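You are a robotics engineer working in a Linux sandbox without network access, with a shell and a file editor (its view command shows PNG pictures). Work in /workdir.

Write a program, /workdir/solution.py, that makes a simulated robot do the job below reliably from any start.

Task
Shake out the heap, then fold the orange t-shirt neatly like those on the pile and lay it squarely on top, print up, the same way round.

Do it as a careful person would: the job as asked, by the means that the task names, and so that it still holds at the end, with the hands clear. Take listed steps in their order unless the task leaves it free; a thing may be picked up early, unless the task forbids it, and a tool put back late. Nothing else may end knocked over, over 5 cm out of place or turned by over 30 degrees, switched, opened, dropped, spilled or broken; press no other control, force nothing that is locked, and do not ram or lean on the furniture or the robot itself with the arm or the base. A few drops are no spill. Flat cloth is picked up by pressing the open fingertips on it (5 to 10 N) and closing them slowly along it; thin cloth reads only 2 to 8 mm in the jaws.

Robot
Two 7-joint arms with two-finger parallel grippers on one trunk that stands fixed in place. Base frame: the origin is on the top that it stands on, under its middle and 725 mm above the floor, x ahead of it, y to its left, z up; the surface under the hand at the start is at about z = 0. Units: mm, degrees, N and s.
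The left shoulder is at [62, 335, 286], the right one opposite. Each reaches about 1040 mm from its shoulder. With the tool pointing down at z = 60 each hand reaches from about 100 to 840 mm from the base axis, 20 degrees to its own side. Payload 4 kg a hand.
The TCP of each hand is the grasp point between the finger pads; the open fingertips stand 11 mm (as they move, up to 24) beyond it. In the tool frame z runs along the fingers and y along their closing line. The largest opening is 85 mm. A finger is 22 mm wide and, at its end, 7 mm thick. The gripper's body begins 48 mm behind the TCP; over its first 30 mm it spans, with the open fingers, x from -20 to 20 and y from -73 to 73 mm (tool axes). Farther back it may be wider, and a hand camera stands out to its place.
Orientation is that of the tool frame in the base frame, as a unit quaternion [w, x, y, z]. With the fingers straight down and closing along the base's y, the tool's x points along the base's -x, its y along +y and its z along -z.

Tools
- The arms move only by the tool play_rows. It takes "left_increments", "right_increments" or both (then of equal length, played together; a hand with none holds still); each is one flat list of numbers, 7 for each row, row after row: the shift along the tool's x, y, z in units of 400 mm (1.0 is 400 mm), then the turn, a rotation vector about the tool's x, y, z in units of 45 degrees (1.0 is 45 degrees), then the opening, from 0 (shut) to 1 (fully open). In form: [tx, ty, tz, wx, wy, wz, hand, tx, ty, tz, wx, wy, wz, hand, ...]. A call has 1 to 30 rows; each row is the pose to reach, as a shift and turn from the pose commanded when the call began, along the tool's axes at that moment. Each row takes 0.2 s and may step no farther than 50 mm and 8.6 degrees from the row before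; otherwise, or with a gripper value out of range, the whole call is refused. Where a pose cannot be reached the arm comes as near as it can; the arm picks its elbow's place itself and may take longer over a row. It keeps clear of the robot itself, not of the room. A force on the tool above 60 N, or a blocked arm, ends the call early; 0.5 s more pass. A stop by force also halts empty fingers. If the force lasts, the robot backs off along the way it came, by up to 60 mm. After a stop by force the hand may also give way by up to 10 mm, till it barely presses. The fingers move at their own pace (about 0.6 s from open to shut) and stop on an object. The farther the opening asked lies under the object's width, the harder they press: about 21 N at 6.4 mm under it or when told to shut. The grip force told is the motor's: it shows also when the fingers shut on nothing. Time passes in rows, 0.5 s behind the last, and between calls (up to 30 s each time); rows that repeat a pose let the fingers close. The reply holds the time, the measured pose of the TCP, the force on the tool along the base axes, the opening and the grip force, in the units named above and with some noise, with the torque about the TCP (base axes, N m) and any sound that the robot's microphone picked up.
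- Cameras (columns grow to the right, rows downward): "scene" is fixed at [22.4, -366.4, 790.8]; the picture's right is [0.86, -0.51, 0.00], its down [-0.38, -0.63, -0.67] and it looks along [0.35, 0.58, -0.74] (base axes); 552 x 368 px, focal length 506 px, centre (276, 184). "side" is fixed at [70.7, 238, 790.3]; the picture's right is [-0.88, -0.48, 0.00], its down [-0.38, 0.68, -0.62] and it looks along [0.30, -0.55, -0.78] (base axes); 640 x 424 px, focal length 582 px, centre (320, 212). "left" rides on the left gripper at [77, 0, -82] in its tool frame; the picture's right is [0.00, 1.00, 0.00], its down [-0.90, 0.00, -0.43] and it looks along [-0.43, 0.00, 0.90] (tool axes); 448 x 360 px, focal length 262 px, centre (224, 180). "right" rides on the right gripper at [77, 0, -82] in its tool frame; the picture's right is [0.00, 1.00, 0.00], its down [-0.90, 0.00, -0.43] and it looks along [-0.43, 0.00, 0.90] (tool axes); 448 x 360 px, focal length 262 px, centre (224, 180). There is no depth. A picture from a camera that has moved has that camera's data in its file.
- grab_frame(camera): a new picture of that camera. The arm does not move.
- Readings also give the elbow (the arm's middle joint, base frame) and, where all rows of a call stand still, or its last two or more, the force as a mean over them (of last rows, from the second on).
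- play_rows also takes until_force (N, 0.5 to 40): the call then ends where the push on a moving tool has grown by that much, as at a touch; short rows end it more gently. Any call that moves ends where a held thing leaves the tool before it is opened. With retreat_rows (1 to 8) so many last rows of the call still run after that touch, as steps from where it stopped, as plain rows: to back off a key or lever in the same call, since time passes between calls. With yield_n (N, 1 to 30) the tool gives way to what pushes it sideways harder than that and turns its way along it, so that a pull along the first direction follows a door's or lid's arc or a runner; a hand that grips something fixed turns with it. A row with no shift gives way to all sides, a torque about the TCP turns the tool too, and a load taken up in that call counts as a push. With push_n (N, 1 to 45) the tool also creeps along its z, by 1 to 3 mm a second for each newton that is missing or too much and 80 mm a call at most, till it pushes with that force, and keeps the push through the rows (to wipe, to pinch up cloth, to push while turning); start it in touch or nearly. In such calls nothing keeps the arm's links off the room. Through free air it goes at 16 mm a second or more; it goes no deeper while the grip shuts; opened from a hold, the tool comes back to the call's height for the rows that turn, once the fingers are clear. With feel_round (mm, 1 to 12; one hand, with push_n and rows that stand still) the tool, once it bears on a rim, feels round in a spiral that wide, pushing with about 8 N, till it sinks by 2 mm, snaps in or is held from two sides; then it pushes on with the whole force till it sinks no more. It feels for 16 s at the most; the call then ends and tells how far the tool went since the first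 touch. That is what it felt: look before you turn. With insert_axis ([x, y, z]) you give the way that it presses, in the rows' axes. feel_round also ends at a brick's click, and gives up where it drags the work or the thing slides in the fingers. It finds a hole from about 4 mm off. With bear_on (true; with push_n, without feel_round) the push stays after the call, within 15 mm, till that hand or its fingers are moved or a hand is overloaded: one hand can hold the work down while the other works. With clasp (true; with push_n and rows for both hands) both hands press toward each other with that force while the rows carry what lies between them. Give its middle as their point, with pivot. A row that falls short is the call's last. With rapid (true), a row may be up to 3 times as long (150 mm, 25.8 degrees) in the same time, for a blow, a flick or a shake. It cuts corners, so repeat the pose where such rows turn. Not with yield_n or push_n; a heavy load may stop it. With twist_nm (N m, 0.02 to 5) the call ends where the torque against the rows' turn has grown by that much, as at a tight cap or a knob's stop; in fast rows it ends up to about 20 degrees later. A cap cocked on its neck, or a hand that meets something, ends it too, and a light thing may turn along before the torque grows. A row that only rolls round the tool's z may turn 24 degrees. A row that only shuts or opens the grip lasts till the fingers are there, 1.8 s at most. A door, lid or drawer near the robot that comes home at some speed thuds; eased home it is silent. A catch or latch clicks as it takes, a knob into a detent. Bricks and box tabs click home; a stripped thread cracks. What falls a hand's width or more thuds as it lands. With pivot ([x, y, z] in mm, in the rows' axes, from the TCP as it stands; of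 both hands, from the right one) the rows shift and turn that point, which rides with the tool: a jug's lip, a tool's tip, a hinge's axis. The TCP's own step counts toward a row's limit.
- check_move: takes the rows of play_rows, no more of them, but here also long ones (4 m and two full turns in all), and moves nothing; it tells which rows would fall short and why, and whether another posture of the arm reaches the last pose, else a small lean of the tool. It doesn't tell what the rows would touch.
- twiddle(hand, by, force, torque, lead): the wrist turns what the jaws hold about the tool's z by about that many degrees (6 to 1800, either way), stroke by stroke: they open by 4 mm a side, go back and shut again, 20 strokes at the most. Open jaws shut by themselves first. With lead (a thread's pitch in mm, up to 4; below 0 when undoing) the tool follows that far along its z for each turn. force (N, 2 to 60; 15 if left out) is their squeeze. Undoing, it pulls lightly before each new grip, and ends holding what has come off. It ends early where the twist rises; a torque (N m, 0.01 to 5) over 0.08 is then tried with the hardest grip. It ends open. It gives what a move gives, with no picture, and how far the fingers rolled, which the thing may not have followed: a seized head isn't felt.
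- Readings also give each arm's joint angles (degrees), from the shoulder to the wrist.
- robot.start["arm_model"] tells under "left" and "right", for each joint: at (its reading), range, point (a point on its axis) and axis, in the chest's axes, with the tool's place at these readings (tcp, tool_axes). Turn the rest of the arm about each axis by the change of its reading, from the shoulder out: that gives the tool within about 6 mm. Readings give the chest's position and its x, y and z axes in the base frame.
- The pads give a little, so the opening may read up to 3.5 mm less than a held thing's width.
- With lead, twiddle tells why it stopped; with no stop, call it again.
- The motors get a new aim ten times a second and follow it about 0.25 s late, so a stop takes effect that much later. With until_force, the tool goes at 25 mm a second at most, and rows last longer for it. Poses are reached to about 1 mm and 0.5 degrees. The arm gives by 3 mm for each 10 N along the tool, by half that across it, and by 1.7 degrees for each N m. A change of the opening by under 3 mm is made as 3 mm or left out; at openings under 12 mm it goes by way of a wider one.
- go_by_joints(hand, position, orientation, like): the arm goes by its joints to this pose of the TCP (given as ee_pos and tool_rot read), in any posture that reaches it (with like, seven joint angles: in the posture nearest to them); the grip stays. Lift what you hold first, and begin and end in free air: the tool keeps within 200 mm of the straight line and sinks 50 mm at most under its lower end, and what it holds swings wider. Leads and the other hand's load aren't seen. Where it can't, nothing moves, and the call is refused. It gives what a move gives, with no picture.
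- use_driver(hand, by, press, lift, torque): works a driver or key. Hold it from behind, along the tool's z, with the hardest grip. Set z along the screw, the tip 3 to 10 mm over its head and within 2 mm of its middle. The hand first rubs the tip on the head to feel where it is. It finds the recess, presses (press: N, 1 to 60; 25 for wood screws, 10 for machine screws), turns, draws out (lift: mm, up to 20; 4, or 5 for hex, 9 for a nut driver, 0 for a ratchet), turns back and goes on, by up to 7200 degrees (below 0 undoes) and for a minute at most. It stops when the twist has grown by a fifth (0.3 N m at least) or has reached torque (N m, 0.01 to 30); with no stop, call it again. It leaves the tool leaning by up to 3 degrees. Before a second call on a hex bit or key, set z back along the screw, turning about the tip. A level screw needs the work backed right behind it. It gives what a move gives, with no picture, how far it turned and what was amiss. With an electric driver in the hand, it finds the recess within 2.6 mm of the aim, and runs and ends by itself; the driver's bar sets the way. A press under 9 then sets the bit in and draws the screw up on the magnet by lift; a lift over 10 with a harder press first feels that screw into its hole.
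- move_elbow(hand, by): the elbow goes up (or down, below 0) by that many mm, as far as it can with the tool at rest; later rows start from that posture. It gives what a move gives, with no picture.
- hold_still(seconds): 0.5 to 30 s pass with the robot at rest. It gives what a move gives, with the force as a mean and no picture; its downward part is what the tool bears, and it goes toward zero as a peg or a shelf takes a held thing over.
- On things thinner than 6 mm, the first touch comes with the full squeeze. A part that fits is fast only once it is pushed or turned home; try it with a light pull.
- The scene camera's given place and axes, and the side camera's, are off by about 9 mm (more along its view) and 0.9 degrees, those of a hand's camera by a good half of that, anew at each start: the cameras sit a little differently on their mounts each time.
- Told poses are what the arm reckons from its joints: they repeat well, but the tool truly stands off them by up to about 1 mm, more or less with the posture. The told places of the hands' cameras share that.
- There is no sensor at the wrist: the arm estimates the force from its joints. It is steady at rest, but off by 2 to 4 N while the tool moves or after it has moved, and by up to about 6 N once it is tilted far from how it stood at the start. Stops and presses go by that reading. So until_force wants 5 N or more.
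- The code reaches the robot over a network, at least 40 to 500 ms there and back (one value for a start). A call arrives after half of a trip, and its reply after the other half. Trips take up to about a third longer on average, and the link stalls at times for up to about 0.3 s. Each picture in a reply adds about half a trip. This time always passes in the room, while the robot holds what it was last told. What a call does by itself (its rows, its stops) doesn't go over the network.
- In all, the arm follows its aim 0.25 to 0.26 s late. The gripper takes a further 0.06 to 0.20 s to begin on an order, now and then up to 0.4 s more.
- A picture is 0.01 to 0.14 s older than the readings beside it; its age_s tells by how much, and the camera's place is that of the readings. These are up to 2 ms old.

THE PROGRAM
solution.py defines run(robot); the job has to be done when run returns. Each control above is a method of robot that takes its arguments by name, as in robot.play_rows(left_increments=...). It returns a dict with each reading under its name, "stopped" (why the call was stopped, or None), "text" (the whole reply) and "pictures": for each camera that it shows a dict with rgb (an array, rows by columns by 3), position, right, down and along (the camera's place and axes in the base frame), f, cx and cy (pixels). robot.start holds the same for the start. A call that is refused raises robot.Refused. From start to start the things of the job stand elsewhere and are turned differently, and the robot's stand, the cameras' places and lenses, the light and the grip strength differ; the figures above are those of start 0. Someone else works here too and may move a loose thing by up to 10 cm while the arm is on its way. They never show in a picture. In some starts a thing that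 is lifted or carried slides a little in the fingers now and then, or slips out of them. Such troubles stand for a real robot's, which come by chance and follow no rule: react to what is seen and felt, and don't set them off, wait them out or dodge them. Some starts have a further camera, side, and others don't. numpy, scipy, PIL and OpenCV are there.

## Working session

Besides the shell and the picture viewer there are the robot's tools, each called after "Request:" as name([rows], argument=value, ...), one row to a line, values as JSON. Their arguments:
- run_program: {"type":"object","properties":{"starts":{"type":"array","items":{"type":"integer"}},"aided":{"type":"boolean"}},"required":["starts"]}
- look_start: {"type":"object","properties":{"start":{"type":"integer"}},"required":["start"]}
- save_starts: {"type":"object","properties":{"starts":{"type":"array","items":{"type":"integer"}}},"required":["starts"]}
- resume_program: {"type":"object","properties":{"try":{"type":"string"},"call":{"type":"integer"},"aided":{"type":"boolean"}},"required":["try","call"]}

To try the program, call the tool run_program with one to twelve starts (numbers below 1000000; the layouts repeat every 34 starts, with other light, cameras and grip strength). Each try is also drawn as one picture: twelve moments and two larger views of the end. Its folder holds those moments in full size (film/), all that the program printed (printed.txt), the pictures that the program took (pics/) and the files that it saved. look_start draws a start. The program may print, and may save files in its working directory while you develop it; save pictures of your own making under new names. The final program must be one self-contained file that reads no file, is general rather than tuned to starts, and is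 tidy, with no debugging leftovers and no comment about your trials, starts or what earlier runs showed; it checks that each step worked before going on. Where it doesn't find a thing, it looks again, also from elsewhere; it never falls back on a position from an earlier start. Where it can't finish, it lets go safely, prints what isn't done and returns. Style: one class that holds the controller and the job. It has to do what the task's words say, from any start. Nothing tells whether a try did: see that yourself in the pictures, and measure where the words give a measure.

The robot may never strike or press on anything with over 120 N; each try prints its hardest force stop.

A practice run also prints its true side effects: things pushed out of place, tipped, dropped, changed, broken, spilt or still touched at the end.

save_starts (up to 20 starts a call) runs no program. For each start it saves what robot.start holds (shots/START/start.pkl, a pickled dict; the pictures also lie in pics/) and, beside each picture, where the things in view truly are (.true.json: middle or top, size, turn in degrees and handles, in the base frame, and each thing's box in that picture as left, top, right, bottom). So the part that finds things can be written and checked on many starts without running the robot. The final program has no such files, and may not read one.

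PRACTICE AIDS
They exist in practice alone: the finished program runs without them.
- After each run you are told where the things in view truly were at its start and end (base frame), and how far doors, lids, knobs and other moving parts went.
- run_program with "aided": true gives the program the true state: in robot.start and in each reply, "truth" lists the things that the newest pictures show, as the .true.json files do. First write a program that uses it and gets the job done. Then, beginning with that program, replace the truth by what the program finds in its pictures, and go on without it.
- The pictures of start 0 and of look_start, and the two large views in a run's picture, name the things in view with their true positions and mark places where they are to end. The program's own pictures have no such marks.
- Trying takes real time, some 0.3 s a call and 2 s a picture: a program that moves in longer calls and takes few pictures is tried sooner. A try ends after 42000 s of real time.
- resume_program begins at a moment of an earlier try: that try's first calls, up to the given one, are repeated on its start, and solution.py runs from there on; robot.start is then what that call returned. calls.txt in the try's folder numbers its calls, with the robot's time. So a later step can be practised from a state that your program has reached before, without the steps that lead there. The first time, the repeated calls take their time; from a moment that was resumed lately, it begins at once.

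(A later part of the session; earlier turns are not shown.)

```bash
cd /workdir; sed -n 780,1130p dev/main.py; cat dev/wrap.py; cat dev/variants0.py
```

```text
            rows = [(top - 70 - DIP, length + 10, 1), (top - 55 - DIP, length - 25, 1), (top - 50, length - 20 - DIP, 1)] + rows
        paths = []
        for edge, side in zip(edges, (1, -1) if flip else (-1, 1)):
            x = side * norm(edges[0] - edges[1]) / 2
            pick = self.laid_out(hem, [self.edge_grip(edge, inset, EDGE_TIP), (edge[0], edge[1] + 50, 130, 0, 0.4)])
            paths.append(self.joined(pick, self.laid_out(frame, [(x, y, z, turn, stage) for y, z, stage in rows])))
        return paths

    def fold_path(self, start, end, inset, tip, landing, steps, skew=0):
        """An edge of the cloth is carried in an arc from one place to another."""
        line = ((start + end) / 2, bearing(end - start))
        reach, u = norm(end - start) / 2 - inset, np.linspace(0, 1, steps + 1)[1:]
        along = reach * (u - 0.5 - np.cos(np.pi * u) / 2) + OVERSHOOT * u
        height = 6 + (landing - 6) * u + FOLD_LIFT * reach * over(np.sin(np.pi * u)) ** 0.8
        grip = self.edge_grip(local(line, start), inset, tip, skew)
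        x = -inset * np.sin(np.radians(skew))
        return self.laid_out(line, [grip] + [(x, y, z, skew * (1 - 2 * t), 2 * t) for y, z, t in zip(along, height, u)])

    def carry_paths(self, end, corners, length, inset):
        """The corners at one end of the folded shirt are lifted; it is laid on the pile, its other end first."""
        flip = not TOP_DOWN
        way, hang = -1 if flip else 1, length - corners[:, 1].mean() - inset / 2
        heading = self.pile[1] + 180 * (not BY_FOLD)
        goal = (world((self.pile[0], heading), (0, -length / 2)), end[1] + wrap(heading + 180 * flip - end[1]))
        top = length + CARRY_DRAG
        pivot = self.shoulder[self.carrier(self.pile[0])][:2]
        a, b = world(end, (0, (0.8 if flip else 0.6) * hang)) - pivot, world(goal, (0, way * top)) - pivot
        frames = [(pivot + (norm(a) + t * (norm(b) - norm(a))) * unit(bearing(a) + t * wrap(bearing(b) - bearing(a))),
                   end[1] + t * (goal[1] - end[1])) for t in (0, 0.25, 0.5, 0.75)]
        paths = []
        for corner, side in zip(corners, (-1, 1)):
            skew, high = side * CARRY_SKEW, hang + self.pile_top + 25
            x, last = corner[0] - inset * np.sin(np.radians(skew)) + side * CARRY_TAUT, corner[1] + inset / 2
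            pick = self.laid_out(end, [self.edge_grip(corner, inset, CARRY_TIP, skew), (x, 0.3 * hang, 0.5 * hang, skew, 0.25)])
            swing = [self.laid_out(frame, [(x, 0, high, skew * (1 - flip * k / 4), 0.6 + 0.1 * k)]) for k, frame in enumerate(frames)]
            lay = self.laid_out(goal, [(x, way * y, z + self.pile_top, way * skew * (stage - 1), stage) for y, z, stage in (
                (top, hang + 10, 1), (top - 10, hang - 12, 1), (top - 0.45 * (top - last), 0.6 * hang, 1.4),
                (last + 0.17 * hang, 0.28 * hang, 1.85), (last, CARRY_LANDING, 2))])
            paths.append(np.concatenate([pick, *swing, lay]))
        return paths

    # ---- where to fold

    def pattern(self):
        """Points round the flat shirt, in its own frame."""
        half = np.concatenate([np.linspace(a, b, 8, endpoint=False) for a, b in zip(PATTERN, PATTERN[1:])]) * self.pile_size
        return np.r_[half, half * [-1, 1]]

    def side_line(self, frame, side):
        return world(frame, (side * self.pile_size[0] / 2, 0)), frame[1] + 90 * side

    def relay_cost(self, hem, frame, flip=False, edges=None):
        edges = np.array([(-0.74, 0), (0.74, 0)]) * self.pile_size if edges is None else edges
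        return dear(self.share(self.relay_paths(hem, edges, INSET, frame, flip), HANGING, True)[1])

    def folding_costs(self, frame):
        """Step by step, what it costs the arms to lay a shirt on this frame, to fold it and to stack it."""
        (hem, _), (sleeve, level), (_, length) = PATTERN[[1, 4, -1]] * self.pile_size
        width, shoulder = self.pile_size[0], 0.94 * length
        grips = np.array([(-1, 0), (1, 0)]) * (width / 2 - 11)
        level_held = shoulder / 2 if BY_FOLD else 0 if TOP_DOWN else shoulder
        end = (world(frame, (0, level_held)), frame[1] + 180 * (BY_FOLD == TOP_DOWN))
        yield dear(self.share(self.carry_paths(end, grips, self.pile_size[1], CARRY_INSET), way_round(CARRYING, not TOP_DOWN), True)[1])
        folds = [[((side * x, y), (side * (width - x), y)) for x, y in ((hem, 25), (sleeve, level))] for side in (-1, 1)]
        for moves in folds + [zip(*(grips, grips + [0, shoulder])[::-1 if TOP_DOWN else 1])]:
            yield dear(self.share([self.fold_path(*world(frame, move), INSET, 5, 15, 2) for move in moves], FOLDING, True)[1])
        yield self.relay_cost(frame, frame)

    def laying_outline(self):
        """The room that the shirt takes while it is laid flat."""
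        outline = self.pattern()
        return np.r_[outline, outline[outline[:, 1] > 1.6 * self.pile_size[1]] + [0, HEM_DRAG / 2]]

    def choose_place(self, headings, outline, costs):
        """The frame on which this outline has room and the arms' costs (a generator for a frame) are least."""
        middle = outline.mean(0)

        def crowding(centres, heading):
            points = centres[:, None] + world((0, heading), outline - middle)
            room = np.minimum(lookup(self.space, points).min(1), -local(self.wall, points)[..., 1].max(1) - 20)
            return dear(over(12 - room) * 0.7) + 0.12 * over(45 - room) + 0.01 * norm(centres - [400, -40])

        def frame_at(centre, heading):
            return centre - world((0, heading), middle), heading

        def attempt(centre, heading):
            limit = tried[min(3, len(tried) - 1)][0] if len(tried) > 3 else np.inf
            total = crowding(centre[None], heading)[0]
            steps = costs(frame_at(centre, heading))
            while total < limit:
                cost = next(steps, None)
                if cost is None:
                    tried.append((total, centre, heading))
                    tried.sort(key=lambda item: item[0])
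                    return
                total += cost

        centres = np.array(list(product(range(160, 660, 15), range(-450, 400, 15))), float)
        seeds, tried = [], []
        for heading in headings:
            prior = crowding(centres, heading)
            for _ in range(3):
                k = prior.argmin()
                seeds.append((prior[k], centres[k], heading))
                prior[norm(centres - centres[k]) < 70] = np.inf
        seeds.sort(key=lambda seed: seed[0])
        for k in range(len(seeds) + 160):
            if k < len(seeds):
                attempt(*seeds[k][1:])
            else:
                _, centre, heading = tried[self.random.integers(4) if k % 2 else 0]
                attempt(centre + self.random.normal(0, 16, 2), heading + self.random.normal(0, 7))
            if tried[0][0] < 3 + 0.06 * k:
                break
        return frame_at(*tried[0][1:])

    # ---- handling the cloth

    def edge_is_there(self, hand, edge, inward, slack):
        chart = flatten(self.picture(hand), 6)
        inner, outer = (edge + inward * depth + np.array(list(product((-3, 0, 3), repeat=2))) for depth in (18, -slack))
        bare = (lookup(chart, inner) == MAT) | (lookup(chart, inner) == WOOD) & ~lookup(self.mat, inner)
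        covered = np.isin(lookup(chart, outer), (CLOTH, WOOD)) & lookup(self.mat, outer)
        return bare.mean() < 0.5 and covered.mean() < 0.5

    def pinch(self, plan, want, edges, slide=True, check=True, slack=28):
        """Pinches the cloth at these edges (hand -> point, way in); tells whether all hands hold it, else they let go."""
        if want > CLEARANCE + 5:
            raise RuntimeError("the cloth lies out of the arms' reach")
        self.travel(plan)
        arrived = self.move({hand: plan[hand][1:2] for hand in edges})
        if arrived and (not check or all(self.edge_is_there(hand, *edges[hand], slack) for hand in edges)):
            if self.move({hand: [drawn_back(plan[hand][2], by) for by in (22, 8, 0)] for hand in edges}):
                rows = {}
                for hand, (_, inward) in edges.items():
                    shut = np.array([0, 0, 0, 0.2, 0.4, 0.6, 0.8, 1, 1, 1])
                    rows[hand] = np.tile(self.pose(hand), (len(shut), 1))
                    rows[hand][:, :2] += shut[:, None] * inward * (self.opening[hand] / 2 if slide else 4)
                    rows[hand][:, 6] *= (1 - shut) * (self.opening[hand] * (1 - shut) > 12)
                if self.play(rows, push_n=PRESS) and self.holds(edges):
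                    return True
        self.let_go(edges)
        return False

    def let_go(self, hands):
        """Opens the fingers and draws the hands back and up."""
        ways = {}
        for hand in hands:
            here = np.r_[self.pose(hand)[:6], max(self.opening[hand], AJAR)]
            ways[hand] = [here, drawn_back(here, 40), drawn_back(here, 40) + RAISED]
        self.move(ways)

    def lay(self, ways, step=34):
        """Carries the cloth along these ways and lets it go; tells whether it stayed in the fingers."""
        for _ in range(3):
            if self.move(ways, step):
                break
            left = min(norm(way[:, :3] - self.pose(hand)[:3]).argmin() for hand, way in ways.items())
            ways = {hand: way[min(left + 1, len(way) - 1):] for hand, way in ways.items()}
        held = self.holds(ways)
        self.let_go(ways)
        return held

    def shake(self, heading):
        swing = np.r_[45 * unit(heading), 20, 0, 0, 0, 0]
        beats = np.array([0, 1, 1, -1, -1, 1, 1, -1, -1, 0])[:, None]
        self.play({hand: self.pose(hand) + beats * swing for hand in HANDS}, rapid=True)

    # ---- the job

    def shake_out(self, place, attempt, frame=None):
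        """Lifts the cloth by its sleeves (if it has no frame, its farthest tips), shakes it and lays it out."""
        rim = cv2.convexHull(self.cloth.astype(np.float32))[:, 0].astype(float)
        if frame is None:
            ends = rim[list(np.unravel_index(norm(rim[:, None] - rim).argmax(), (len(rim),) * 2))]
        else:
            ends = rim[(local(frame, rim) @ [[-1, 1], [0.1, 0.1]]).argmax(0)]
        ends = ends[np.argsort(local(self.wall, ends)[:, 0])]
        line = unit(bearing(ends[0] - ends[1]))
        tips = []
        for end, outward in zip(ends, (line, -line)):
            tip = self.cloth[((self.cloth - end) @ outward > -30) & (norm(self.cloth - end) < 55)].mean(0)
            tips.append(tip + outward * ((end - tip) @ outward))
        tips, inset = np.array(tips), CUFF_INSET + 5 * (attempt % 3)

        def costs(frame):
            yield dear(self.share(self.shake_paths(tips, inset, frame), HANGING, True)[1])
            yield min(self.relay_cost(frame, place), self.relay_cost(frame, frame) + 15)

        outline = self.pattern()[self.pattern()[:, 1] < 1.3 * self.pile_size[1]]
        outline[outline[:, 1] == 0, 1] -= CUFF_DRAG / 2
        frame = self.choose_place(range(105, 256, 15), outline, costs)
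        _, want, plan, hands = self.share(self.shake_paths(tips, inset, frame), HANGING)
        if not self.pinch(plan, want, dict(zip(hands, zip(tips, (-line, line)))), slide=False, check=attempt < 3, slack=60):
            self.see_shirt(self.cloth, 10)
            return False
        self.move({hand: way[3:5] for hand, way in plan.items()})
        self.move({hand: way[5:6] for hand, way in plan.items()}, step=12, until_force=7)
        held = self.holds(HANDS)
        for hand, way in plan.items():
            way[6:, :2] += self.pose(hand)[:2] - way[5, :2]
        self.shake(frame[1])
        self.lay({hand: way[6:-2] for hand, way in plan.items()})
        for hand in HANDS:
            self.calibrate(hand, world(frame, outline).mean(0))
        self.see_shirt(world(frame, outline))
        return held

    def relay(self, hem, half, place, attempt):
        """Lifts the shirt by its hem and lays it flat on its front; tells whether it could be brought to this place."""
        x, y = local(hem, self.cloth).T
        edges = np.array([(at, y[np.abs(x - at) < 11].min()) for at in (22 - half, half - 22)])
        inset, flip, frame = INSET + 2 + 4 * (attempt % 3), self.print_up, place

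        def costs(stop):
            yield self.relay_cost(hem, stop, flip, edges)
            yield self.relay_cost(stop, place)

        if min(self.relay_cost(hem, place, flip, edges) for _ in range(3)) > dear(18):
            frame = self.choose_place(range(0, 360, 15), self.laying_outline(), costs)
        _, want, plan, hands = self.share(self.relay_paths(hem, edges, inset, frame, flip), HANGING)
        if not self.pinch(plan, want, {hand: (world(hem, edge), unit(hem[1])) for hand, edge in zip(hands, edges)}, check=attempt < 5):
            self.see_shirt(self.cloth)
            return False
        self.lay({hand: way[3:-2] for hand, way in plan.items()})
        self.see_shirt(world(frame, self.pattern()))
        return frame is place

    def spread(self):
        """Shakes the shirt out and lays it flat on its front; gives its frame and length."""
        place = self.choose_place(self.pile[1] + np.arange(105, 256, 15), self.laying_outline(), self.folding_costs)
        self.see_shirt(self.cloth, 10)
        shaken = laid = False
        for attempt in range(9):
            hem = self.find_hem() if shaken else None
            if hem is None:
                shaken, laid = self.shake_out(place, attempt) or shaken, False
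                continue
            frame, length = self.align(hem[0])
            if laid and not self.print_up and self.collar_shows(frame, length):
                if self.lies_flat(frame, length):
                    return frame, length
                self.shake_out(place, attempt, frame)
                laid = False
            else:
                laid = self.relay(*hem, place, attempt)
        raise RuntimeError("the shirt doesn't come to lie flat")

    def overhang(self, line, bands):
        """In each band along a fold line, the farthest edge (x, y) of the cloth that is still behind it."""
        x, y = local(line, self.cloth).T
        edges = {}
        for k, (low, high) in enumerate(np.sort(bands)):
            band = (x > low) & (x < high)
            if band.any() and y[band].min() < -30:
                edges[k] = (x[band & (y < y[band].min() + 8)].mean(), y[band].min())
        return edges

    def turn_over(self, choices, tip, landing, attempt, skews=(0, 0)):
        """Carries edges of the cloth over by the first choice of moves (start, end, inset) that is within reach."""
        best = (np.inf,)
        for moves in choices:
            paths = [self.fold_path(start, end, inset + 4 * attempt, tip, landing, 6, skew) for (start, end, inset), skew in zip(moves, skews)]
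            best = min(best, (*self.share(paths, FOLDING)[1:], moves, paths), key=lambda item: item[0])
            if best[0] < 10:
                break
        want, plan, hands, moves, paths = best
        edges = {hand: (move[0], unit(path[0, 3])) for hand, move, path in zip(hands, moves, paths)}
        if self.pinch(plan, want, edges, check=attempt < 2):
            self.lay({hand: plan[hand][3:-2] for hand in hands})
        self.see_shirt(self.cloth, 0.6 * landing)

    def fold_side(self, frame, length, side):
        """Folds one side in, held at the hem and the sleeve, till nothing is left beyond the fold."""
        line = self.side_line(frame, side)
        bands = [side * np.array([(low, low + 22), (0.55 * length, high * length)]) for low, high in ((14, 0.9), (14, 0.72), (40, 0.66))]
        for attempt in range(4):
            if not self.overhang(line, bands[0]):
                return
            choices = [[(*world(line, [(x, y), (x, -y)]), (INSET, SLEEVE_INSET)[k]) for k, (x, y) in self.overhang(line, band).items()]
                       for band in bands]
            self.turn_over(filter(None, choices), EDGE_TIP, 10, attempt)
        if self.overhang(line, bands[0]):
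            raise RuntimeError("a fold doesn't stay")

    def fold_up(self, frame):
        """Lays the corners of the hem on those of the shoulders."""
        back = (frame[0], frame[1] + 180)
        if TOP_DOWN:
            frame, back = back, frame
        for attempt in range(4):
            if np.ptp(local(frame, self.cloth)[:, 1]) < 1.3 * self.pile_size[1]:
                return
            moves = zip(world(frame, self.corners(frame)), world(back, self.corners(back) + [0, HALF_SHORT])[::-1], (HALF_INSET, HALF_INSET))
            self.turn_over([list(moves)], HALF_TIP, 20, attempt, (-HALF_SKEW, HALF_SKEW))
        raise RuntimeError("the last fold doesn't stay")

    def stack(self, frame):
        """Lays the folded shirt on the pile."""
        for attempt in range(3):
            self.study_pile(self.pile[0])
            end = (frame[0], frame[1] + 180 * (BY_FOLD == TOP_DOWN))
            x, y = local(end, self.cloth).T
            end = (world(end, (np.percentile(x, (3, 97)).mean(), np.percentile(y, 1))), end[1])
            corners = self.corners(end, 8 + CARRY_IN)
            paths = self.carry_paths(end, corners, np.ptp(np.percentile(y, (1, 99.8))), CARRY_INSET + 4 * attempt)
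            _, want, plan, hands = self.share(paths, way_round(CARRYING, not TOP_DOWN))
            edges = {hand: (world(end, corner), unit(path[0, 3])) for hand, corner, path in zip(hands, corners, paths)}
            if self.pinch(plan, want, edges, check=attempt < 2, slack=50):
                if not self.lay({hand: plan[hand][3:-2] for hand in hands}):
                    raise RuntimeError("the folded shirt slipped out of the fingers")
                return
            self.see_shirt(self.cloth, 12)
        raise RuntimeError("the folded shirt can't be picked up")

    def inspect(self):
        """Checks that the shirt lies print up within the pile's edges."""
        picture, = self.look_at({self.carrier(self.pile[0]): np.r_[self.pile[0], self.pile_top]}, 380)
        seen = self.printed_patch(picture, self.pile_top + 20, self.pile[0])
        if seen is None or np.percentile(self.off_pile(seen[0]), 99.8) > 25:
            raise RuntimeError("the shirt doesn't lie squarely on the pile")

    def work(self):
        self.survey()
        frame, length = self.spread()
        for side in (-1, 1):
            self.fold_side(frame, length, side)
        frame, length = self.align(frame)
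        self.fold_up(frame)
        self.stack(frame)
        self.inspect()

    def run(self):
        try:
            self.work()
        except (RuntimeError, self.robot.Refused) as trouble:
            print("Not done: the shirt isn't neatly on the pile, because", trouble)
            shut = [hand for hand in HANDS if self.opening[hand] < AJAR]
            if shut:
                self.let_go(shut)


def run(robot):
    ShirtFolder(robot).run()


# ======== DEV
import os, time, traceback, sys, pickle
STATE = 'opening wall space mat sill things pile pile_size pile_top pile_print cloth print_up squint'.split()
VARIANTS = {}
exec(open('/workdir/dev/variants.py').read())
def run(robot):
    mock = hasattr(type(robot), 'mock')
    st = robot.mock if mock else int(os.getcwd().split('start')[1].split('_')[0])
    out = sys.stdout if mock else open('log.txt', 'w'); t0 = time.time()
    globals().update(VARIANTS.get(st, {})); globals().update(VARIANTS.get('all', {}))
    job = ShirtFolder(robot); truth = {}; calls = []
    class Spy:
        Refused = robot.Refused
        def __getattr__(self, name):
            def call(**k):
                r = getattr(robot, name)(**k); calls.append((name, k, {a: b for a, b in r.items() if a not in ('pictures', 'arm_model')})); return r
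            return call
    if not mock: job.robot = Spy()
    def say(*a): print(f"[{time.time()-t0:4.0f} {job.now['time']:5.1f}]", *a, file=out, flush=True)
    say(st, VARIANTS.get(st))
    def R(x):
        if isinstance(x, dict): return {k: R(v) for k, v in x.items()}
        if isinstance(x, (tuple, list)): return [R(v) for v in x]
        if isinstance(x, np.ndarray): return np.round(x).astype(int).tolist() if x.size < 12 else '..'
        return round(float(x)) if isinstance(x, (float, np.floating)) else x
    def spy(name, show):
        f = getattr(job, name)
        def g(*a, **k):
            r = f(*a, **k); s = show(r, *a, **k)
            if s is not None: say(name, s)
            return r
        setattr(job, name, g)
    grab = robot.grab_frame; shots = []; squints = []
    def picture(hand):
        r = grab(camera=hand); shots.append(hand)
        for t in r.get('truth') or []:
            if t['name'] == 'orange t-shirt' or t['name'].startswith('folded') and t['centre'][2] > 28: truth[t['name'][0]] = t
        p = r['pictures'][hand]; squints.append(job.squint[hand].tolist())
        return dict(p, cx=p['cx'] + job.squint[hand][0], cy=p['cy'] + job.squint[hand][1])
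    job.picture = picture
    W = lambda: [job.now[h + '_grip_width'] for h in HANDS]
    def T():
        t = truth.get('o'); return '' if t is None else f"T own{R([c[:2] for c in t['own_corners']])} neck{R(t['neck'])} open{t['lies_open']} top{t['top_z']}"
    def note(r, rows, **k):
        l = [x[:150] for x in job.now['text'].split('\n') if 'stopped' in x or 'reach' in x or 'leant' in x or 'sound' in x.lower() or 'thud' in x]
        return l or None
    spy('play', note)
    spy('swing', lambda r, h, q: (h, r, R(np.abs(job.joints(h) - q).max())))
    spy('route', lambda r, e, d: None if len(r) < 3 and job.route_margin(r) > 16 else ([''.join(h[0] for h in l) for l in r], R(job.route_margin(r))))
    spy('study_pile', lambda r, n: (R(job.pile), R(job.pile_size), R(job.pile_top), 'T', 'f' in truth and (truth['f']['centre'], truth['f']['yaw'] + 90)))
    spy('survey', lambda r: ('wall', R(job.wall[0] @ unit(job.wall[1])), R(job.wall[1])))
    spy('choose_place', lambda r, hd, o, c: (R(world(r, o.mean(0))), R(r[1]), 'room', R(lookup(job.space, world(r, o)).min()), R(list(c(r))), 'n', 0))
    def tilt(p, e): return f'l{p[4:6] @ e:.0f}p{abs(p[4:6] @ left_of(e)):.0f}'
    def shut():
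        c = [c for c in calls[-2:] if 'push_n' in c[1]]
        return [(c[0][2][h + '_grip_width'], round(c[0][2][h + '_ee_pos'][2])) for h in HANDS] if c else None
    spy('pinch', lambda r, plan, want, edges, **k: (r, 'want', R(want), shut(), {h[0]: (R(e[0]), tilt(plan[h][2], e[1]), R(norm(plan[h][-3, 4:6]))) for h, e in edges.items()}, len(calls)))
    spy('corners', lambda r, *a: R(r))
    spy('calibrate', lambda r, h, m: (h, np.round(job.squint[h], 1).tolist()))
    spy('collar_shows', lambda r, *a: None if r else 'no')
    spy('edge_is_there', lambda r, *a: None if r else a[0] + ' NO')
    spy('shake', lambda r, h: (W(), 'span', R(norm(job.pose('left')[:3] - job.pose('right')[:3]))))
    spy('lay', lambda r, *a, **k: None if r else 'LOST')
    def seen(r, *a):
        np.save(f'cloth{len(shots)}.npy', job.cloth.astype('f4')) if not mock else None
        if not mock: pickle.dump({k: v for k, v in vars(job).items() if k in STATE}, open(f'state{len(calls)}.pkl', 'wb'))
        return f"#{len(shots)} c{len(calls)} area {len(job.cloth) * CELL ** 2 / 1000:.0f} print {job.print_up} " + T()
    spy('see_shirt', seen)
    spy('find_hem', lambda r: str(R(r)))
    spy('align', lambda r, f: R(r))
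    spy('lies_flat', lambda r, *a: r)
    spy('fold_side', lambda r, *a: 'done')
    def charted(r, p):
        if not mock or os.environ.get('CHART'): cv2.imwrite(f'space{st}.png', np.clip(128 + job.space * 2, 0, 255).astype('u1')[::-1, ::-1])
    spy('chart_table', charted)
    extra(job, say, spy, truth, R, T)
    try:
        job.run()
    except Exception:
        say(traceback.format_exc()[-900:]); print('crash')
    if not mock: pickle.dump(squints, open('squints.pkl', 'wb')); pickle.dump(calls, open('calls.pkl', 'wb'))
    say('end', T(), truth.get('o', {}).get('corners'))
def extra(job, say, spy, truth, R, T):
    if hasattr(type(job.robot), 'mock'):
        from why import why
        p = job.pinch
        def pinch(plan, want, *a, **k):
            if want > 6: say('why', why(job, plan))
            return p(plan, want, *a, **k)
        job.pinch = pinch
if os.environ.get('V'): VARIANTS['all'] = eval('dict(' + os.environ['V'] + ')')
```

```bash
cd /workdir; ls runs; ls runs/013* | head -30; cat dev/stages.py; cat dev/pick.py; cat dev/fin.py; cat dev/score.py; cat dev/variants.py
```

```text
002_start1
004_start4
005_start13
005_start4
005_start6
006_start1
006_start13
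006_start15
006_start17
006_start22
006_start3
006_start4
006_start6
007_start106
007_start108
007_start119
007_start17
007_start38
007_start4
007_start40
007_start51
007_start6
007_start72
007_start74
007_start85
008_start0
008_start10
008_start14
008_start19
008_start21
008_start23
008_start3
008_start32
008_start5
008_start7
008_start8
008_start9
009_start0
009_start10
009_start14
009_start19
009_start21
009_start3
009_start32
009_start4
009_start5
009_start6
009_start8
009_start9
010_start9
011_start9
012_start10
012_start12
012_start17
012_start26
012_start27
012_start30
012_start31
012_start33
012_start4
012_start6
012_start8
012_start9
013_start10
013_start12
013_start13
013_start17
013_start26
013_start27
013_start30
013_start31
013_start33
013_start4
013_start6
013_start8
runs/013_start10:
calls.pkl
calls.txt
cloth14.npy
cloth18.npy
cloth22.npy
cloth26.npy
cloth30.npy
cloth34.npy
cloth36.npy
cloth6.npy
film
film.png
log.txt
pics
printed.txt
solution.py
space10.png
squints.pkl
state30.pkl
state42.pkl
state52.pkl
state64.pkl
state74.pkl
state81.pkl
state9.pkl
state93.pkl

runs/013_start12:
calls.pkl
# stages.py out batch starts... : one row per start, a tile for every look at the shirt (turned to the shirt's frame where known)
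import sys,re,glob,os,json,cv2,numpy as np
sys.path.insert(0,'/workdir/dev')
from mos import load,ortho
out,batch=sys.argv[1:3]; rows=[]; RES=float(os.environ.get('RES',2.6)); SKIP=int(os.environ.get('SKIP',1))
for st in sys.argv[3:]:
    d=f'/workdir/runs/{batch}_start{st}'; log=open(d+'/log.txt').read().split('\n')
    fs=[f for f in sorted(glob.glob(d+'/pics/*_left.png')+glob.glob(d+'/pics/*_right.png')) if not os.path.basename(f).startswith('000')]
    ims=[]
    for l in log:
        m=re.search(r'see_shirt #(\d+).*own(\[\[.*?\]\]) neck(\[.*?\])',l)
        if m:
            k=int(m[1]); c=np.load(f'{d}/cloth{k}.npy'); own=np.array(json.loads(m[2])); neck=np.array(json.loads(m[3]))[:2]
            v=own[1]-own[0]; hd=np.degrees(np.arctan2(v[1],v[0]))
            u=neck-own[:2].mean(0)
            if np.linalg.norm(u)>200: hd=last=np.degrees(np.arctan2(u[1],u[0]))
            elif ims and 'last' in dir(): hd=last
            else: hd=last=0
            im=ortho([load(f) for f in fs[k-2:k]],(c.min(0)+c.max(0))/2,hd,520,520,RES,8); cv2.putText(im,f'{st}#{k}',(3,14),0,.45,(0,255,255),1); ims.append(im)
    ims=ims[SKIP:]
    m=[re.search(r"study_pile \(\[\[(.*?), (.*?)\], (.*?)\]",l) for l in log]; m=[x for x in m if x]
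    if len(m)>1:
        im=ortho([load(fs[-1])],(float(m[-1][1]),float(m[-1][2])),float(m[-1][3]),520,520,RES,65); ims.append(im)
    rows.append(ims)
n=min(max(map(len,rows)),int(os.environ.get('N',9))); z=np.zeros_like(rows[0][0]); R=[]
for r in rows:
    for i in range(0,len(r),n): R.append(np.hstack((r[i:i+n]+[z]*n)[:n]))
cv2.imwrite(out,np.vstack(R)[...,::-1],[cv2.IMWRITE_JPEG_QUALITY,90])
# pick.py out cols W H res batch st#k ... : ortho tiles of given looks, turned to the last aligned frame
import sys,re,glob,os,json,cv2,numpy as np
sys.path.insert(0,'/workdir/dev')
from mos import load,ortho
out,cols=sys.argv[1],int(sys.argv[2]); W,H,res=map(float,sys.argv[3:6]); ims=[]
for a in sys.argv[7:]:
    st,ks=a.split('#'); d=f'/workdir/runs/{sys.argv[6]}_start{st}'; log=open(d+'/log.txt').read()
    fs=[f for f in sorted(glob.glob(d+'/pics/*_left.png')+glob.glob(d+'/pics/*_right.png')) if not os.path.basename(f).startswith('000')]
    for k in map(int,ks.split(',')):
        c=np.load(f'{d}/cloth{k}.npy'); i=log.index(f'see_shirt #{k} '); j=log.find('pinch',i); hd=re.findall(r'align \[\[\[.*?\], (-?\d+)\]',log[:j if j>0 else None])
        im=ortho([load(f) for f in fs[k-2:k]],(c.min(0)+c.max(0))/2,float(hd[-1]) if hd else 0,W,H,res,12); cv2.putText(im,f'{st}#{k}',(3,14),0,.45,(0,255,255),1); ims.append(im)
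while len(ims)%cols: ims.append(np.zeros_like(ims[0]))
cv2.imwrite(out,np.vstack([np.hstack(ims[i:i+cols]) for i in range(0,len(ims),cols)])[...,::-1],[cv2.IMWRITE_JPEG_QUALITY,90])
# fin.py out batch starts : the last hand picture of each run, enlarged
import sys,glob,cv2,numpy as np,re,os
sys.path.insert(0,'/workdir/dev')
from mos import load,ortho
ims=[]
for st in sys.argv[3:]:
    d=f'/workdir/runs/{sys.argv[2]}_start{st}'; log=open(d+'/log.txt').read()
    fs=[f for f in sorted(glob.glob(d+'/pics/*_left.png')+glob.glob(d+'/pics/*_right.png'))]
    m=re.findall(r"study_pile \(\[\[(.*?), (.*?)\], (.*?)\]",log)[-1]
    im=ortho([load(fs[-1])],(float(m[0]),float(m[1])),float(m[2]),300,320,float(os.environ.get('RES',0.9)),66); cv2.putText(im,st,(3,14),0,.5,(0,255,255),1); ims.append(im)
n=min(6,len(ims))
while len(ims)%n: ims.append(np.zeros_like(ims[0]))
cv2.imwrite(sys.argv[1],np.vstack([np.hstack(ims[i:i+n]) for i in range(0,len(ims),n)])[...,::-1],[cv2.IMWRITE_JPEG_QUALITY,90])
# score.py batch [starts]: the end state in the pile's true frame
import sys,glob,pickle,numpy as np,re,os,json
sys.path.insert(0,'/workdir/dev')
from main import local
sts=sys.argv[2:] or [d.split('start')[1] for d in sorted(glob.glob(f'/workdir/runs/{sys.argv[1]}_start*'))]
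for st in sts:
    d=f'/workdir/runs/{sys.argv[1]}_start{st}'; calls=pickle.load(open(d+'/calls.pkl','rb')); o=f=None
    for n,k,r in calls:
        for t in r.get('truth') or []:
            if t['name']=='orange t-shirt': o=t
            if t['name'].startswith('folded') and t['centre'][2]>28: f=t
    if o is None: continue
    F=(np.array(f['centre'][:2]),f['yaw']+90); L=lambda p:np.round(np.r_[local(F,np.array(p[:2])),p[2:]]).astype(int).tolist()
    if os.environ.get('RAW'): print(o,f)
    print(st,'corners',[L(c)[:2] for c in o['corners']],'own',[L(c) for c in o['own_corners']],'neck',L(o['neck']),'top',o['top_z'],'size',o.get('size'))
def extra(job, say, spy, truth, R, T):
    if hasattr(type(job.robot), 'mock'):
        from why import why
        p = job.pinch
        def pinch(plan, want, *a, **k):
            if want > 6: say('why', why(job, plan))
            return p(plan, want, *a, **k)
        job.pinch = pinch
if os.environ.get('V'): VARIANTS['all'] = eval('dict(' + os.environ['V'] + ')')
OP = dict(BY_FOLD=False, CARRY_SKEW=35, CARRY_TIP=17, CARRY_INSET=38, CARRY_DRAG=15, CARRY_IN=0)
VARIANTS.update({
 4: dict(OP, CARRY_TAUT=12),
 6: dict(OP, CARRY_TAUT=18, CARRY_SKEW=45),
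 12: dict(),
 17: dict(CARRY_TIP=16, CARRY_INSET=38, HALF_SHORT=10),
 27: dict(CARRY_TIP=4, CARRY_INSET=26, CARRY_DRAG=70),
 33: dict(CARRY_SKEW=30, CARRY_TAUT=10, CARRY_DRAG=25),
 31: dict(HALF_TIP=5, HALF_INSET=28, CARRY_IN=14, FOLD_LIFT=0.9),
 8: dict(OVERSHOOT=16, CARRY_LANDING=10, HALF_TIP=12),
 13: dict(INSET=22, SLEEVE_INSET=22, EDGE_TIP=0),
 26: dict(TOP_DOWN=True, HALF_TIP=7, HALF_INSET=36),
 30: dict(TOP_DOWN=True, HALF_TIP=10, HALF_INSET=34, CARRY_TIP=14, CARRY_INSET=36, CARRY_DRAG=25),
 10: dict(DIP=330, HEM_DRAG=40, FOLD_LIFT=0.55),
})
```

```bash
cd /workdir; for s in 33 17; do f=$(find runs -path "*013*start${s}*" -name log.txt | head -1); echo $f; cut -c1-230 $f; done
```

```text
runs/013_start33/log.txt
[   0   0.0] 33 {'CARRY_SKEW': 30, 'CARRY_TAUT': 10, 'CARRY_DRAG': 25}
[  32   8.9] swing ('left', True, 2)
[  37  10.7] swing ('right', True, 1)
[  57  17.5] swing ('right', True, 4)
[  63  19.1] study_pile ([[399, -407], 30], [201, 244], 41, 'T', ([391.0, -408.0, 37.0], 31.0))
[  63  19.1] survey ('wall', 546, 45)
[ 148  19.1] choose_place ([269, 14], 162, 'room', 10, [0, 0, 4, 0, 0], 'n', 0)
[ 251  51.6] see_shirt #6 c7 area 29 print False T own[[417, -58], [481, -23], [571, -97], [409, 27]] neck[575, -14, 5] open0.2 top111.0
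[ 252  51.6] choose_place ([340, -15], 180, 'room', 55, [0, 0], 'n', 0)
[ 873  68.0] pinch (True, 'want', 0, [(4.3, 28), (5.9, 29)], {'l': ([380, 31], 'l1p0', 30), 'r': ([604, -88], 'l0p0', 23)}, 11)
[1435  79.9] shake ([4.0, 5.6], 'span', 417)
[1705  92.2] swing ('right', True, 4)
[1722  98.0] calibrate ('left', [2.3, 1.5])
[1740 106.7] swing ('left', True, 10)
[1751 110.9] swing ('right', True, 11)
[1754 112.2] swing ('right', True, 11)
[1768 118.0] calibrate ('right', [0.0, 0.0])
[1778 123.0] swing ('right', True, 1)
[1781 123.0] see_shirt #14 c25 area 96 print False T own[[464, 158], [448, -159], [213, -231], [240, 200]] neck[326, 0, 6] open0.65 top36.0
[1781 123.0] find_hem [[[460, 2], 180], 166]
[1781 123.0] align [[[477, 24], 193], 355]
[1799 129.5] swing ('left', True, 3)
[1829 141.2] swing ('right', True, 0)
[1935 147.8] pinch (True, 'want', 0, [(3.3, 26), (2.0, 28)], {'r': ([452, -141], 'l-3p0', 18), 'l': ([462, 146], 'l-3p0', 21)}, 31)
[2435 167.0] see_shirt #18 c36 area 143 print False T own[[614, 65], [507, -232], [171, -204], [308, 230]] neck[162, 44, 2] open0.97 top20.0
[2435 167.0] find_hem [[[570, -81], 162], 155]
[2435 167.0] align [[[568, -81], 162], 431]
[2435 167.0] lies_flat False
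[2436 167.0] choose_place ([340, -15], 180, 'room', 55, [0, 0], 'n', 0)
[2461 173.8] swing ('left', True, 2)
[2467 175.3] swing ('right', True, 4)
[2921 190.8] pinch (True, 'want', 0, [(5.0, 28), (3.6, 28)], {'l': ([337, 235], 'l12p0', 28), 'r': ([194, -209], 'l10p0', 17)}, 42)
[3178 197.9] shake ([4.3, 3.6], 'span', 407)
[3378 206.8] swing ('left', True, 10)
[3392 211.5] swing ('right', True, 16)
[3397 213.0] swing ('right', True, 16)
[3420 220.1] calibrate ('left', [2.3, 1.7])
[3441 229.1] swing ('left', True, 9)
[3450 232.4] swing ('right', True, 1)
[3467 238.2] calibrate ('right', [0.0, 0.0])
[3476 241.8] swing ('right', True, 0)
[3478 241.8] see_shirt #26 c57 area 114 print False T own[[519, 145], [483, -161], [217, -261], [206, 222]] neck[297, -16, 2] open0.74 top23.0
[3478 241.8] find_hem [[[512, -18], 180], 166]
[3478 241.8] align [[[512, -18], 180], 316]
[3495 247.9] swing ('left', True, 3)
[3528 259.8] swing ('right', True, 3)
[3625 266.4] pinch (True, 'want', 0, [(5.3, 26), (2.6, 28)], {'r': ([500, -161], 'l-3p0', 20), 'l': ([515, 126], 'l-3p0', 21)}, 63)
[4076 288.1] see_shirt #30 c68 area 137 print False T own[[619, 69], [517, -222], [218, -122], [295, 213]] neck[173, 31, 2] open0.93 top24.0
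[4076 288.1] find_hem [[[583, -70], 168], 155]
[4076 288.1] align [[[582, -67], 169], 430]
[4076 288.1] lies_flat False
[4076 288.1] choose_place ([340, -15], 180, 'room', 55, [0, 0], 'n', 0)
[4103 297.7] swing ('left', True, 2)
[4108 299.2] swing ('right', True, 1)
[4310 306.1] pinch (True, 'want', 0, [(3.6, 29), (4.3, 29)], {'l': ([317, 220], 'l10p0', 30), 'r': ([267, -187], 'l0p0', 15)}, 74)
[4465 310.9] play ["stopped in row 4 (left hand): the force on the tool changed by as much as was asked; the commanded pose now lies on the row's line, as far along as th"]
[4533 313.7] shake ([3.6, 4.3], 'span', 380)
[4713 326.6] swing ('right', True, 2)
[4728 332.5] calibrate ('left', [2.7, 1.0])
[4748 341.7] swing ('left', True, 8)
[4761 346.7] swing ('right', True, 11)
[4764 348.0] swing ('right', True, 11)
[4779 353.8] calibrate ('right', [0.8, -6.3])
[4792 358.9] swing ('right', True, 0)
[4793 358.9] see_shirt #36 c88 area 103 print False T own[[505, 92], [467, -221], [260, -205], [204, 201]] neck[282, -13, 5] open0.69 top28.0
[4793 358.9] find_hem [[[494, -63], 176], 162]
[4793 358.9] align [[[496, -72], 169], 339]
[4810 366.4] swing ('left', True, 2)
[4841 378.3] swing ('right', True, 1)
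[4940 385.0] pinch (True, 'want', 0, [(3.6, 26), (2.6, 28)], {'r': ([479, -202], 'l-3p0', 20), 'l': ([503, 76], 'l-3p0', 19)}, 94)
[5279 404.3] see_shirt #38 c99 area 140 print False T own[[610, 66], [518, -234], [190, -147], [271, 177]] neck[172, 45, 2] open0.92 top25.0
[5279 404.3] find_hem [[[567, -87], 164], 162]
[5279 404.3] align [[[566, -86], 164], 422]
[5279 404.3] lies_flat False
[5279 404.3] choose_place ([340, -15], 180, 'room', 55, [0, 0], 'n', 0)
[5298 411.1] swing ('left', True, 2)
[5302 412.6] swing ('right', True, 2)
[5548 423.5] pinch (True, 'want', 0, [(7.3, 29), (7.3, 29)], {'l': ([307, 205], 'l7p0', 32), 'r': ([198, -184], 'l8p0', 15)}, 105)
[5720 431.3] shake ([3.3, 7.3], 'span', 402)
[5886 440.2] swing ('left', True, 6)
[5895 444.8] swing ('right', True, 17)
[5898 446.3] swing ('right', True, 17)
[5915 453.5] calibrate ('left', [2.0, 1.7])
[5930 462.3] swing ('left', True, 10)
[5937 465.6] swing ('right', True, 2)
[5948 471.6] calibrate ('right', [0.8, -6.3])
[5956 475.4] swing ('right', True, 1)
[5958 475.4] see_shirt #44 c120 area 120 print False T own[[523, 120], [514, -201], [207, -205], [196, 174]] neck[210, -35, 2] open0.8 top41.0
[5958 475.4] find_hem [[[522, -39], 180], 162]
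[5958 475.4] align [[[525, -45], 176], 353]
[5974 482.7] swing ('left', True, 1)
[5996 494.7] swing ('right', True, 1)
[6047 500.9] pinch (True, 'want', 0, [(3.6, 26), (2.6, 28)], {'r': ([520, -179], 'l-3p0', 21), 'l': ([522, 101], 'l-3p0', 19)}, 126)
[6364 523.1] see_shirt #48 c132 area 142 print False T own[[620, 64], [517, -226], [202, -142], [307, 219]] neck[172, 49, 2] open0.95 top26.0
[6364 523.1] find_hem [[[569, -87], 162], 161]
[6364 523.1] align [[[568, -86], 162], 423]
[6364 523.1] lies_flat False
[6364 523.1] choose_place ([340, -15], 180, 'room', 55, [0, 0], 'n', 0)
[6380 529.9] swing ('left', True, 3)
[6605 541.4] pinch (True, 'want', 0, [(5.9, 28), (7.9, 28)], {'l': ([331, 228], 'l11p0', 29), 'r': ([191, -176], 'l6p0', 15)}, 137)
[6766 546.3] play ["stopped in row 3 (right hand): the force on the tool changed by as much as was asked; the commanded pose now lies on the row's line, as far along as t"]
[6839 549.1] shake ([5.6, 7.9], 'span', 385)
[6997 558.0] swing ('left', True, 5)
[7005 562.4] swing ('right', True, 14)
[7007 563.9] swing ('right', True, 14)
[7021 571.0] calibrate ('left', [2.6, 1.5])
[7035 579.8] swing ('left', True, 7)
[7041 583.3] swing ('right', True, 2)
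[7052 589.1] calibrate ('right', [0.8, -6.3])
[7058 592.5] swing ('right', True, 1)
[7060 592.5] see_shirt #54 c152 area 118 print False T own[[522, 133], [525, -187], [208, -205], [202, 202]] neck[261, -36, 2] open0.79 top33.0
[7060 592.5] end T own[[522, 133], [525, -187], [208, -205], [202, 202]] neck[261, -36, 2] open0.79 top33.0 [[193.0, -233.0, 9.0], [525.0, -187.0, 7.0], [522.0, 133.0, 10.0], [199.0, 200.0, 4.0]]
runs/013_start17/log.txt
[   0   0.0] 17 {'CARRY_TIP': 16, 'CARRY_INSET': 38, 'HALF_SHORT': 10}
[  35   9.8] swing ('left', True, 2)
[  41  11.5] swing ('right', True, 1)
[  61  16.9] swing ('left', True, 12)
[  66  18.5] swing ('right', True, 2)
[  76  20.2] study_pile ([[452, -526], 68], [189, 229], 27, 'T', ([451.0, -524.0, 37.0], 68.0))
[  76  20.2] survey ('wall', 543, 45)
[  99  20.2] choose_place ([295, -105], 203, 'room', 56, [0, 0, 0, 0, 2], 'n', 0)
[ 157  37.8] swing ('right', True, 4)
[ 160  37.8] see_shirt #6 c10 area 28 print False T own[[503, -156], [546, -97], [659, -124], [459, -83]] neck[626, -47, 5] open0.21 top111.0
[ 167  37.8] choose_place ([400, -45], 210, 'room', 64, [0, 2], 'n', 0)
[ 986  61.5] pinch (True, 'want', 0, [(7.2, 28), (6.7, 27)], {'l': ([432, -84], 'l-5p0', 13), 'r': ([676, -117], 'l-0p0', 7)}, 14)
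[1593  74.0] shake ([4.3, 6.5], 'span', 426)
[1841  86.3] swing ('left', True, 1)
[1860  92.4] calibrate ('left', [2.2, -0.8])
[1874  98.7] swing ('right', True, 8)
[1896 104.7] calibrate ('right', [-0.4, -0.8])
[1907 107.3] see_shirt #14 c26 area 92 print False T own[[421, 150], [580, -124], [381, -312], [182, 51]] neck[380, -68, 6] open0.64 top36.0
[1907 107.3] find_hem [[[502, 16], 210], 162]
[1907 107.3] align [[[500, 20], 213], 287]
[1931 113.8] swing ('left', True, 1)
[1971 125.9] swing ('right', True, 2)
[2086 134.4] pinch (True, 'want', 1, [(1.9, 27), (2.9, 27)], {'r': ([568, -108], 'l-3p3', 20), 'l': ([428, 135], 'l-3p6', 20)}, 32)
[2560 155.2] swing ('right', True, 0)
[2564 155.2] see_shirt #18 c37 area 136 print False T own[[498, 153], [618, -137], [300, -248], [215, -6]] neck[179, -166, 2] open0.91 top30.0
[2564 155.2] find_hem [[[565, 11], 204], 160]
[2564 155.2] align [[[564, 11], 204], 429]
[2564 155.2] lies_flat False
[2565 155.2] choose_place ([400, -45], 150, 'room', 96, [0, 2], 'n', 0)
[2587 164.3] swing ('left', True, 3)
[2593 167.0] swing ('right', True, 4)
[2994 179.4] pinch (True, 'want', 0, [(7.7, 28), (3.6, 28)], {'l': ([176, 30], 'l-0p0', 18), 'r': ([326, -299], 'l-0p0', 10)}, 43)
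[3224 185.2] play ["stopped in row 3 (right hand): the force on the tool changed by as much as was asked; the commanded pose now lies on the row's line, as far along as t"]
[3325 188.1] shake ([4.3, 3.1], 'span', 327)
[3563 203.3] swing ('right', True, 1)
[3584 209.6] calibrate ('left', [2.5, -1.3])
[3607 218.0] swing ('left', True, 8)
[3619 221.9] swing ('right', True, 10)
[3637 228.1] calibrate ('right', [0.4, -1.3])
[3648 232.2] swing ('right', True, 1)
[3651 232.2] see_shirt #26 c56 area 120 print False T own[[618, 11], [433, -232], [196, -100], [360, 138]] neck[231, 59, 2] open0.79 top38.0
[3651 232.2] find_hem [[[543, -134], 146], 158]
[3651 232.2] align [[[538, -139], 143], 375]
[3692 247.8] swing ('right', True, 3)
[3705 252.6] swing ('left', True, 1)
[3802 260.2] pinch (True, 'want', 1, [(5.5, 28), (3.6, 29)], {'r': ([459, -241], 'l-3p14', 21), 'l': ([613, -17], 'l-3p1', 21)}, 62)
[4307 281.6] swing ('right', True, 1)
[4311 281.6] see_shirt #30 c68 area 139 print False T own[[512, 161], [596, -130], [406, -337], [193, 84]] neck[223, -165, 2] open0.92 top29.0
[4311 281.6] find_hem [[[573, 11], 202], 161]
[4311 281.6] align [[[575, 4], 201], 400]
[4311 281.6] lies_flat False
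[4311 281.6] choose_place ([400, -45], 135, 'room', 81, [0, 1], 'n', 0)
[4499 296.4] pinch (True, 'want', 0, [(4.1, 27), (3.1, 27)], {'l': ([199, 99], 'l2p0', 30), 'r': ([427, -331], 'l-0p0', 11)}, 72)
[4704 305.8] shake ([4.1, 3.1], 'span', 417)
[4848 319.2] swing ('left', True, 1)
[4862 325.4] calibrate ('left', [2.5, -1.3])
[4894 337.0] calibrate ('right', [0.4, -1.3])
[4902 339.4] see_shirt #36 c83 area 112 print False T own[[643, -59], [404, -259], [135, -113], [469, 219]] neck[369, -11, 2] open0.75 top22.0
[4902 339.4] find_hem [[[529, -169], 136], 163]
[4902 339.4] align [[[528, -169], 135], 328]
[4931 349.9] swing ('right', True, 1)
[5041 355.9] pinch (True, 'want', 0, [(3.6, 26), (4.1, 29)], {'r': ([423, -262], 'l-3p11', 20), 'l': ([629, -69], 'l-3p4', 20)}, 88)
[5435 378.0] see_shirt #38 c93 area 142 print False T own[[497, 158], [618, -133], [380, -346], [213, 36]] neck[195, -167, 2] open0.94 top28.0
[5436 378.0] find_hem [[[567, 5], 202], 164]
[5436 378.0] align [[[567, 1], 201], 415]
[5436 378.0] lies_flat True
[5513 391.2] pinch (True, 'want', 0, [(4.3, 27), (2.9, 26)], {'l': ([599, -154], 'l-3p15', 30), 'r': ([389, -345], 'l-3p0', 30)}, 97)
[5646 401.9] swing ('left', True, 3)
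[5652 404.7] swing ('right', True, 2)
[5657 406.2] see_shirt #42 c102 area 107 print False T own[[495, 165], [583, -34], [271, -59], [213, 36]] neck[196, -164, 2] open0.71 top42.0
[5657 406.2] fold_side done
[5701 423.2] swing ('right', True, 2)
[5779 430.0] pinch (True, 'want', 0, [(2.9, 28), (2.4, 28)], {'r': ([481, 157], 'l-3p27', 23), 'l': ([191, 58], 'l-3p4', 30)}, 109)
[5931 436.5] route (['r', 'l', 'r'], 20)
[5952 446.0] swing ('right', True, 1)
[5955 447.6] swing ('left', True, 2)
[5958 447.6] see_shirt #46 c115 area 75 print False T own[[546, 28], [583, -38], [277, -72], [259, -76]] neck[197, -168, 2] open0.51 top42.0
[5958 447.6] fold_side done
[5958 447.6] align [[[573, 11], 204], 420]
[5958 447.6] corners [[-60, 0], [72, -5]]
[5958 447.6] corners [[-82, -405], [82, -411]]
[5979 458.7] swing ('left', True, 1)
[5984 461.1] swing ('right', True, 1)
[6046 467.8] pinch (True, 'want', 0, [(4.1, 29), (4.8, 28)], {'r': ([597, -44], 'l-9p30', 6), 'l': ([548, 79], 'l-9p12', 30)}, 121)
[6207 483.5] swing ('left', True, 1)
[6209 483.5] see_shirt #50 c126 area 39 print False T own[[194, -121], [211, -201], [274, -72], [243, -81]] neck[195, -168, 2] open0.27 top44.0
[6221 490.5] swing ('left', True, 2)
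[6226 492.8] swing ('right', True, 0)
[6233 495.4] study_pile ([[450, -516], 69], [188, 229], 29, 'T', ([449.0, -515.0, 37.0], 69.0))
[6233 495.4] corners [[-81, 4], [77, -1]]
[6252 503.2] swing ('right', True, 0)
[6345 509.9] pinch (True, 'want', 0, [(7.9, 30), (6.7, 34)], {'r': ([408, -148], 'l-16p11', 25), 'l': ([349, -1], 'l-16p1', 42)}, 135)
[6736 527.3] swing ('left', True, 2)
[6738 527.3] end T own[[421, -435], [547, -457], [418, -484], [400, -473]] neck[484, -416, 49] open0.29 top81.0 [[331.0, -586.0, 72.0], [489.0, -639.0, 59.0], [566.0, -441.0, 68.0], [377.0, -404.0, 47.0]]
```

```bash
cd /workdir; RES=2.0 SKIP=1 N=6 python3 dev/stages.py /tmp/a.jpg 013 33 17 8
```

```text
(no output)
```

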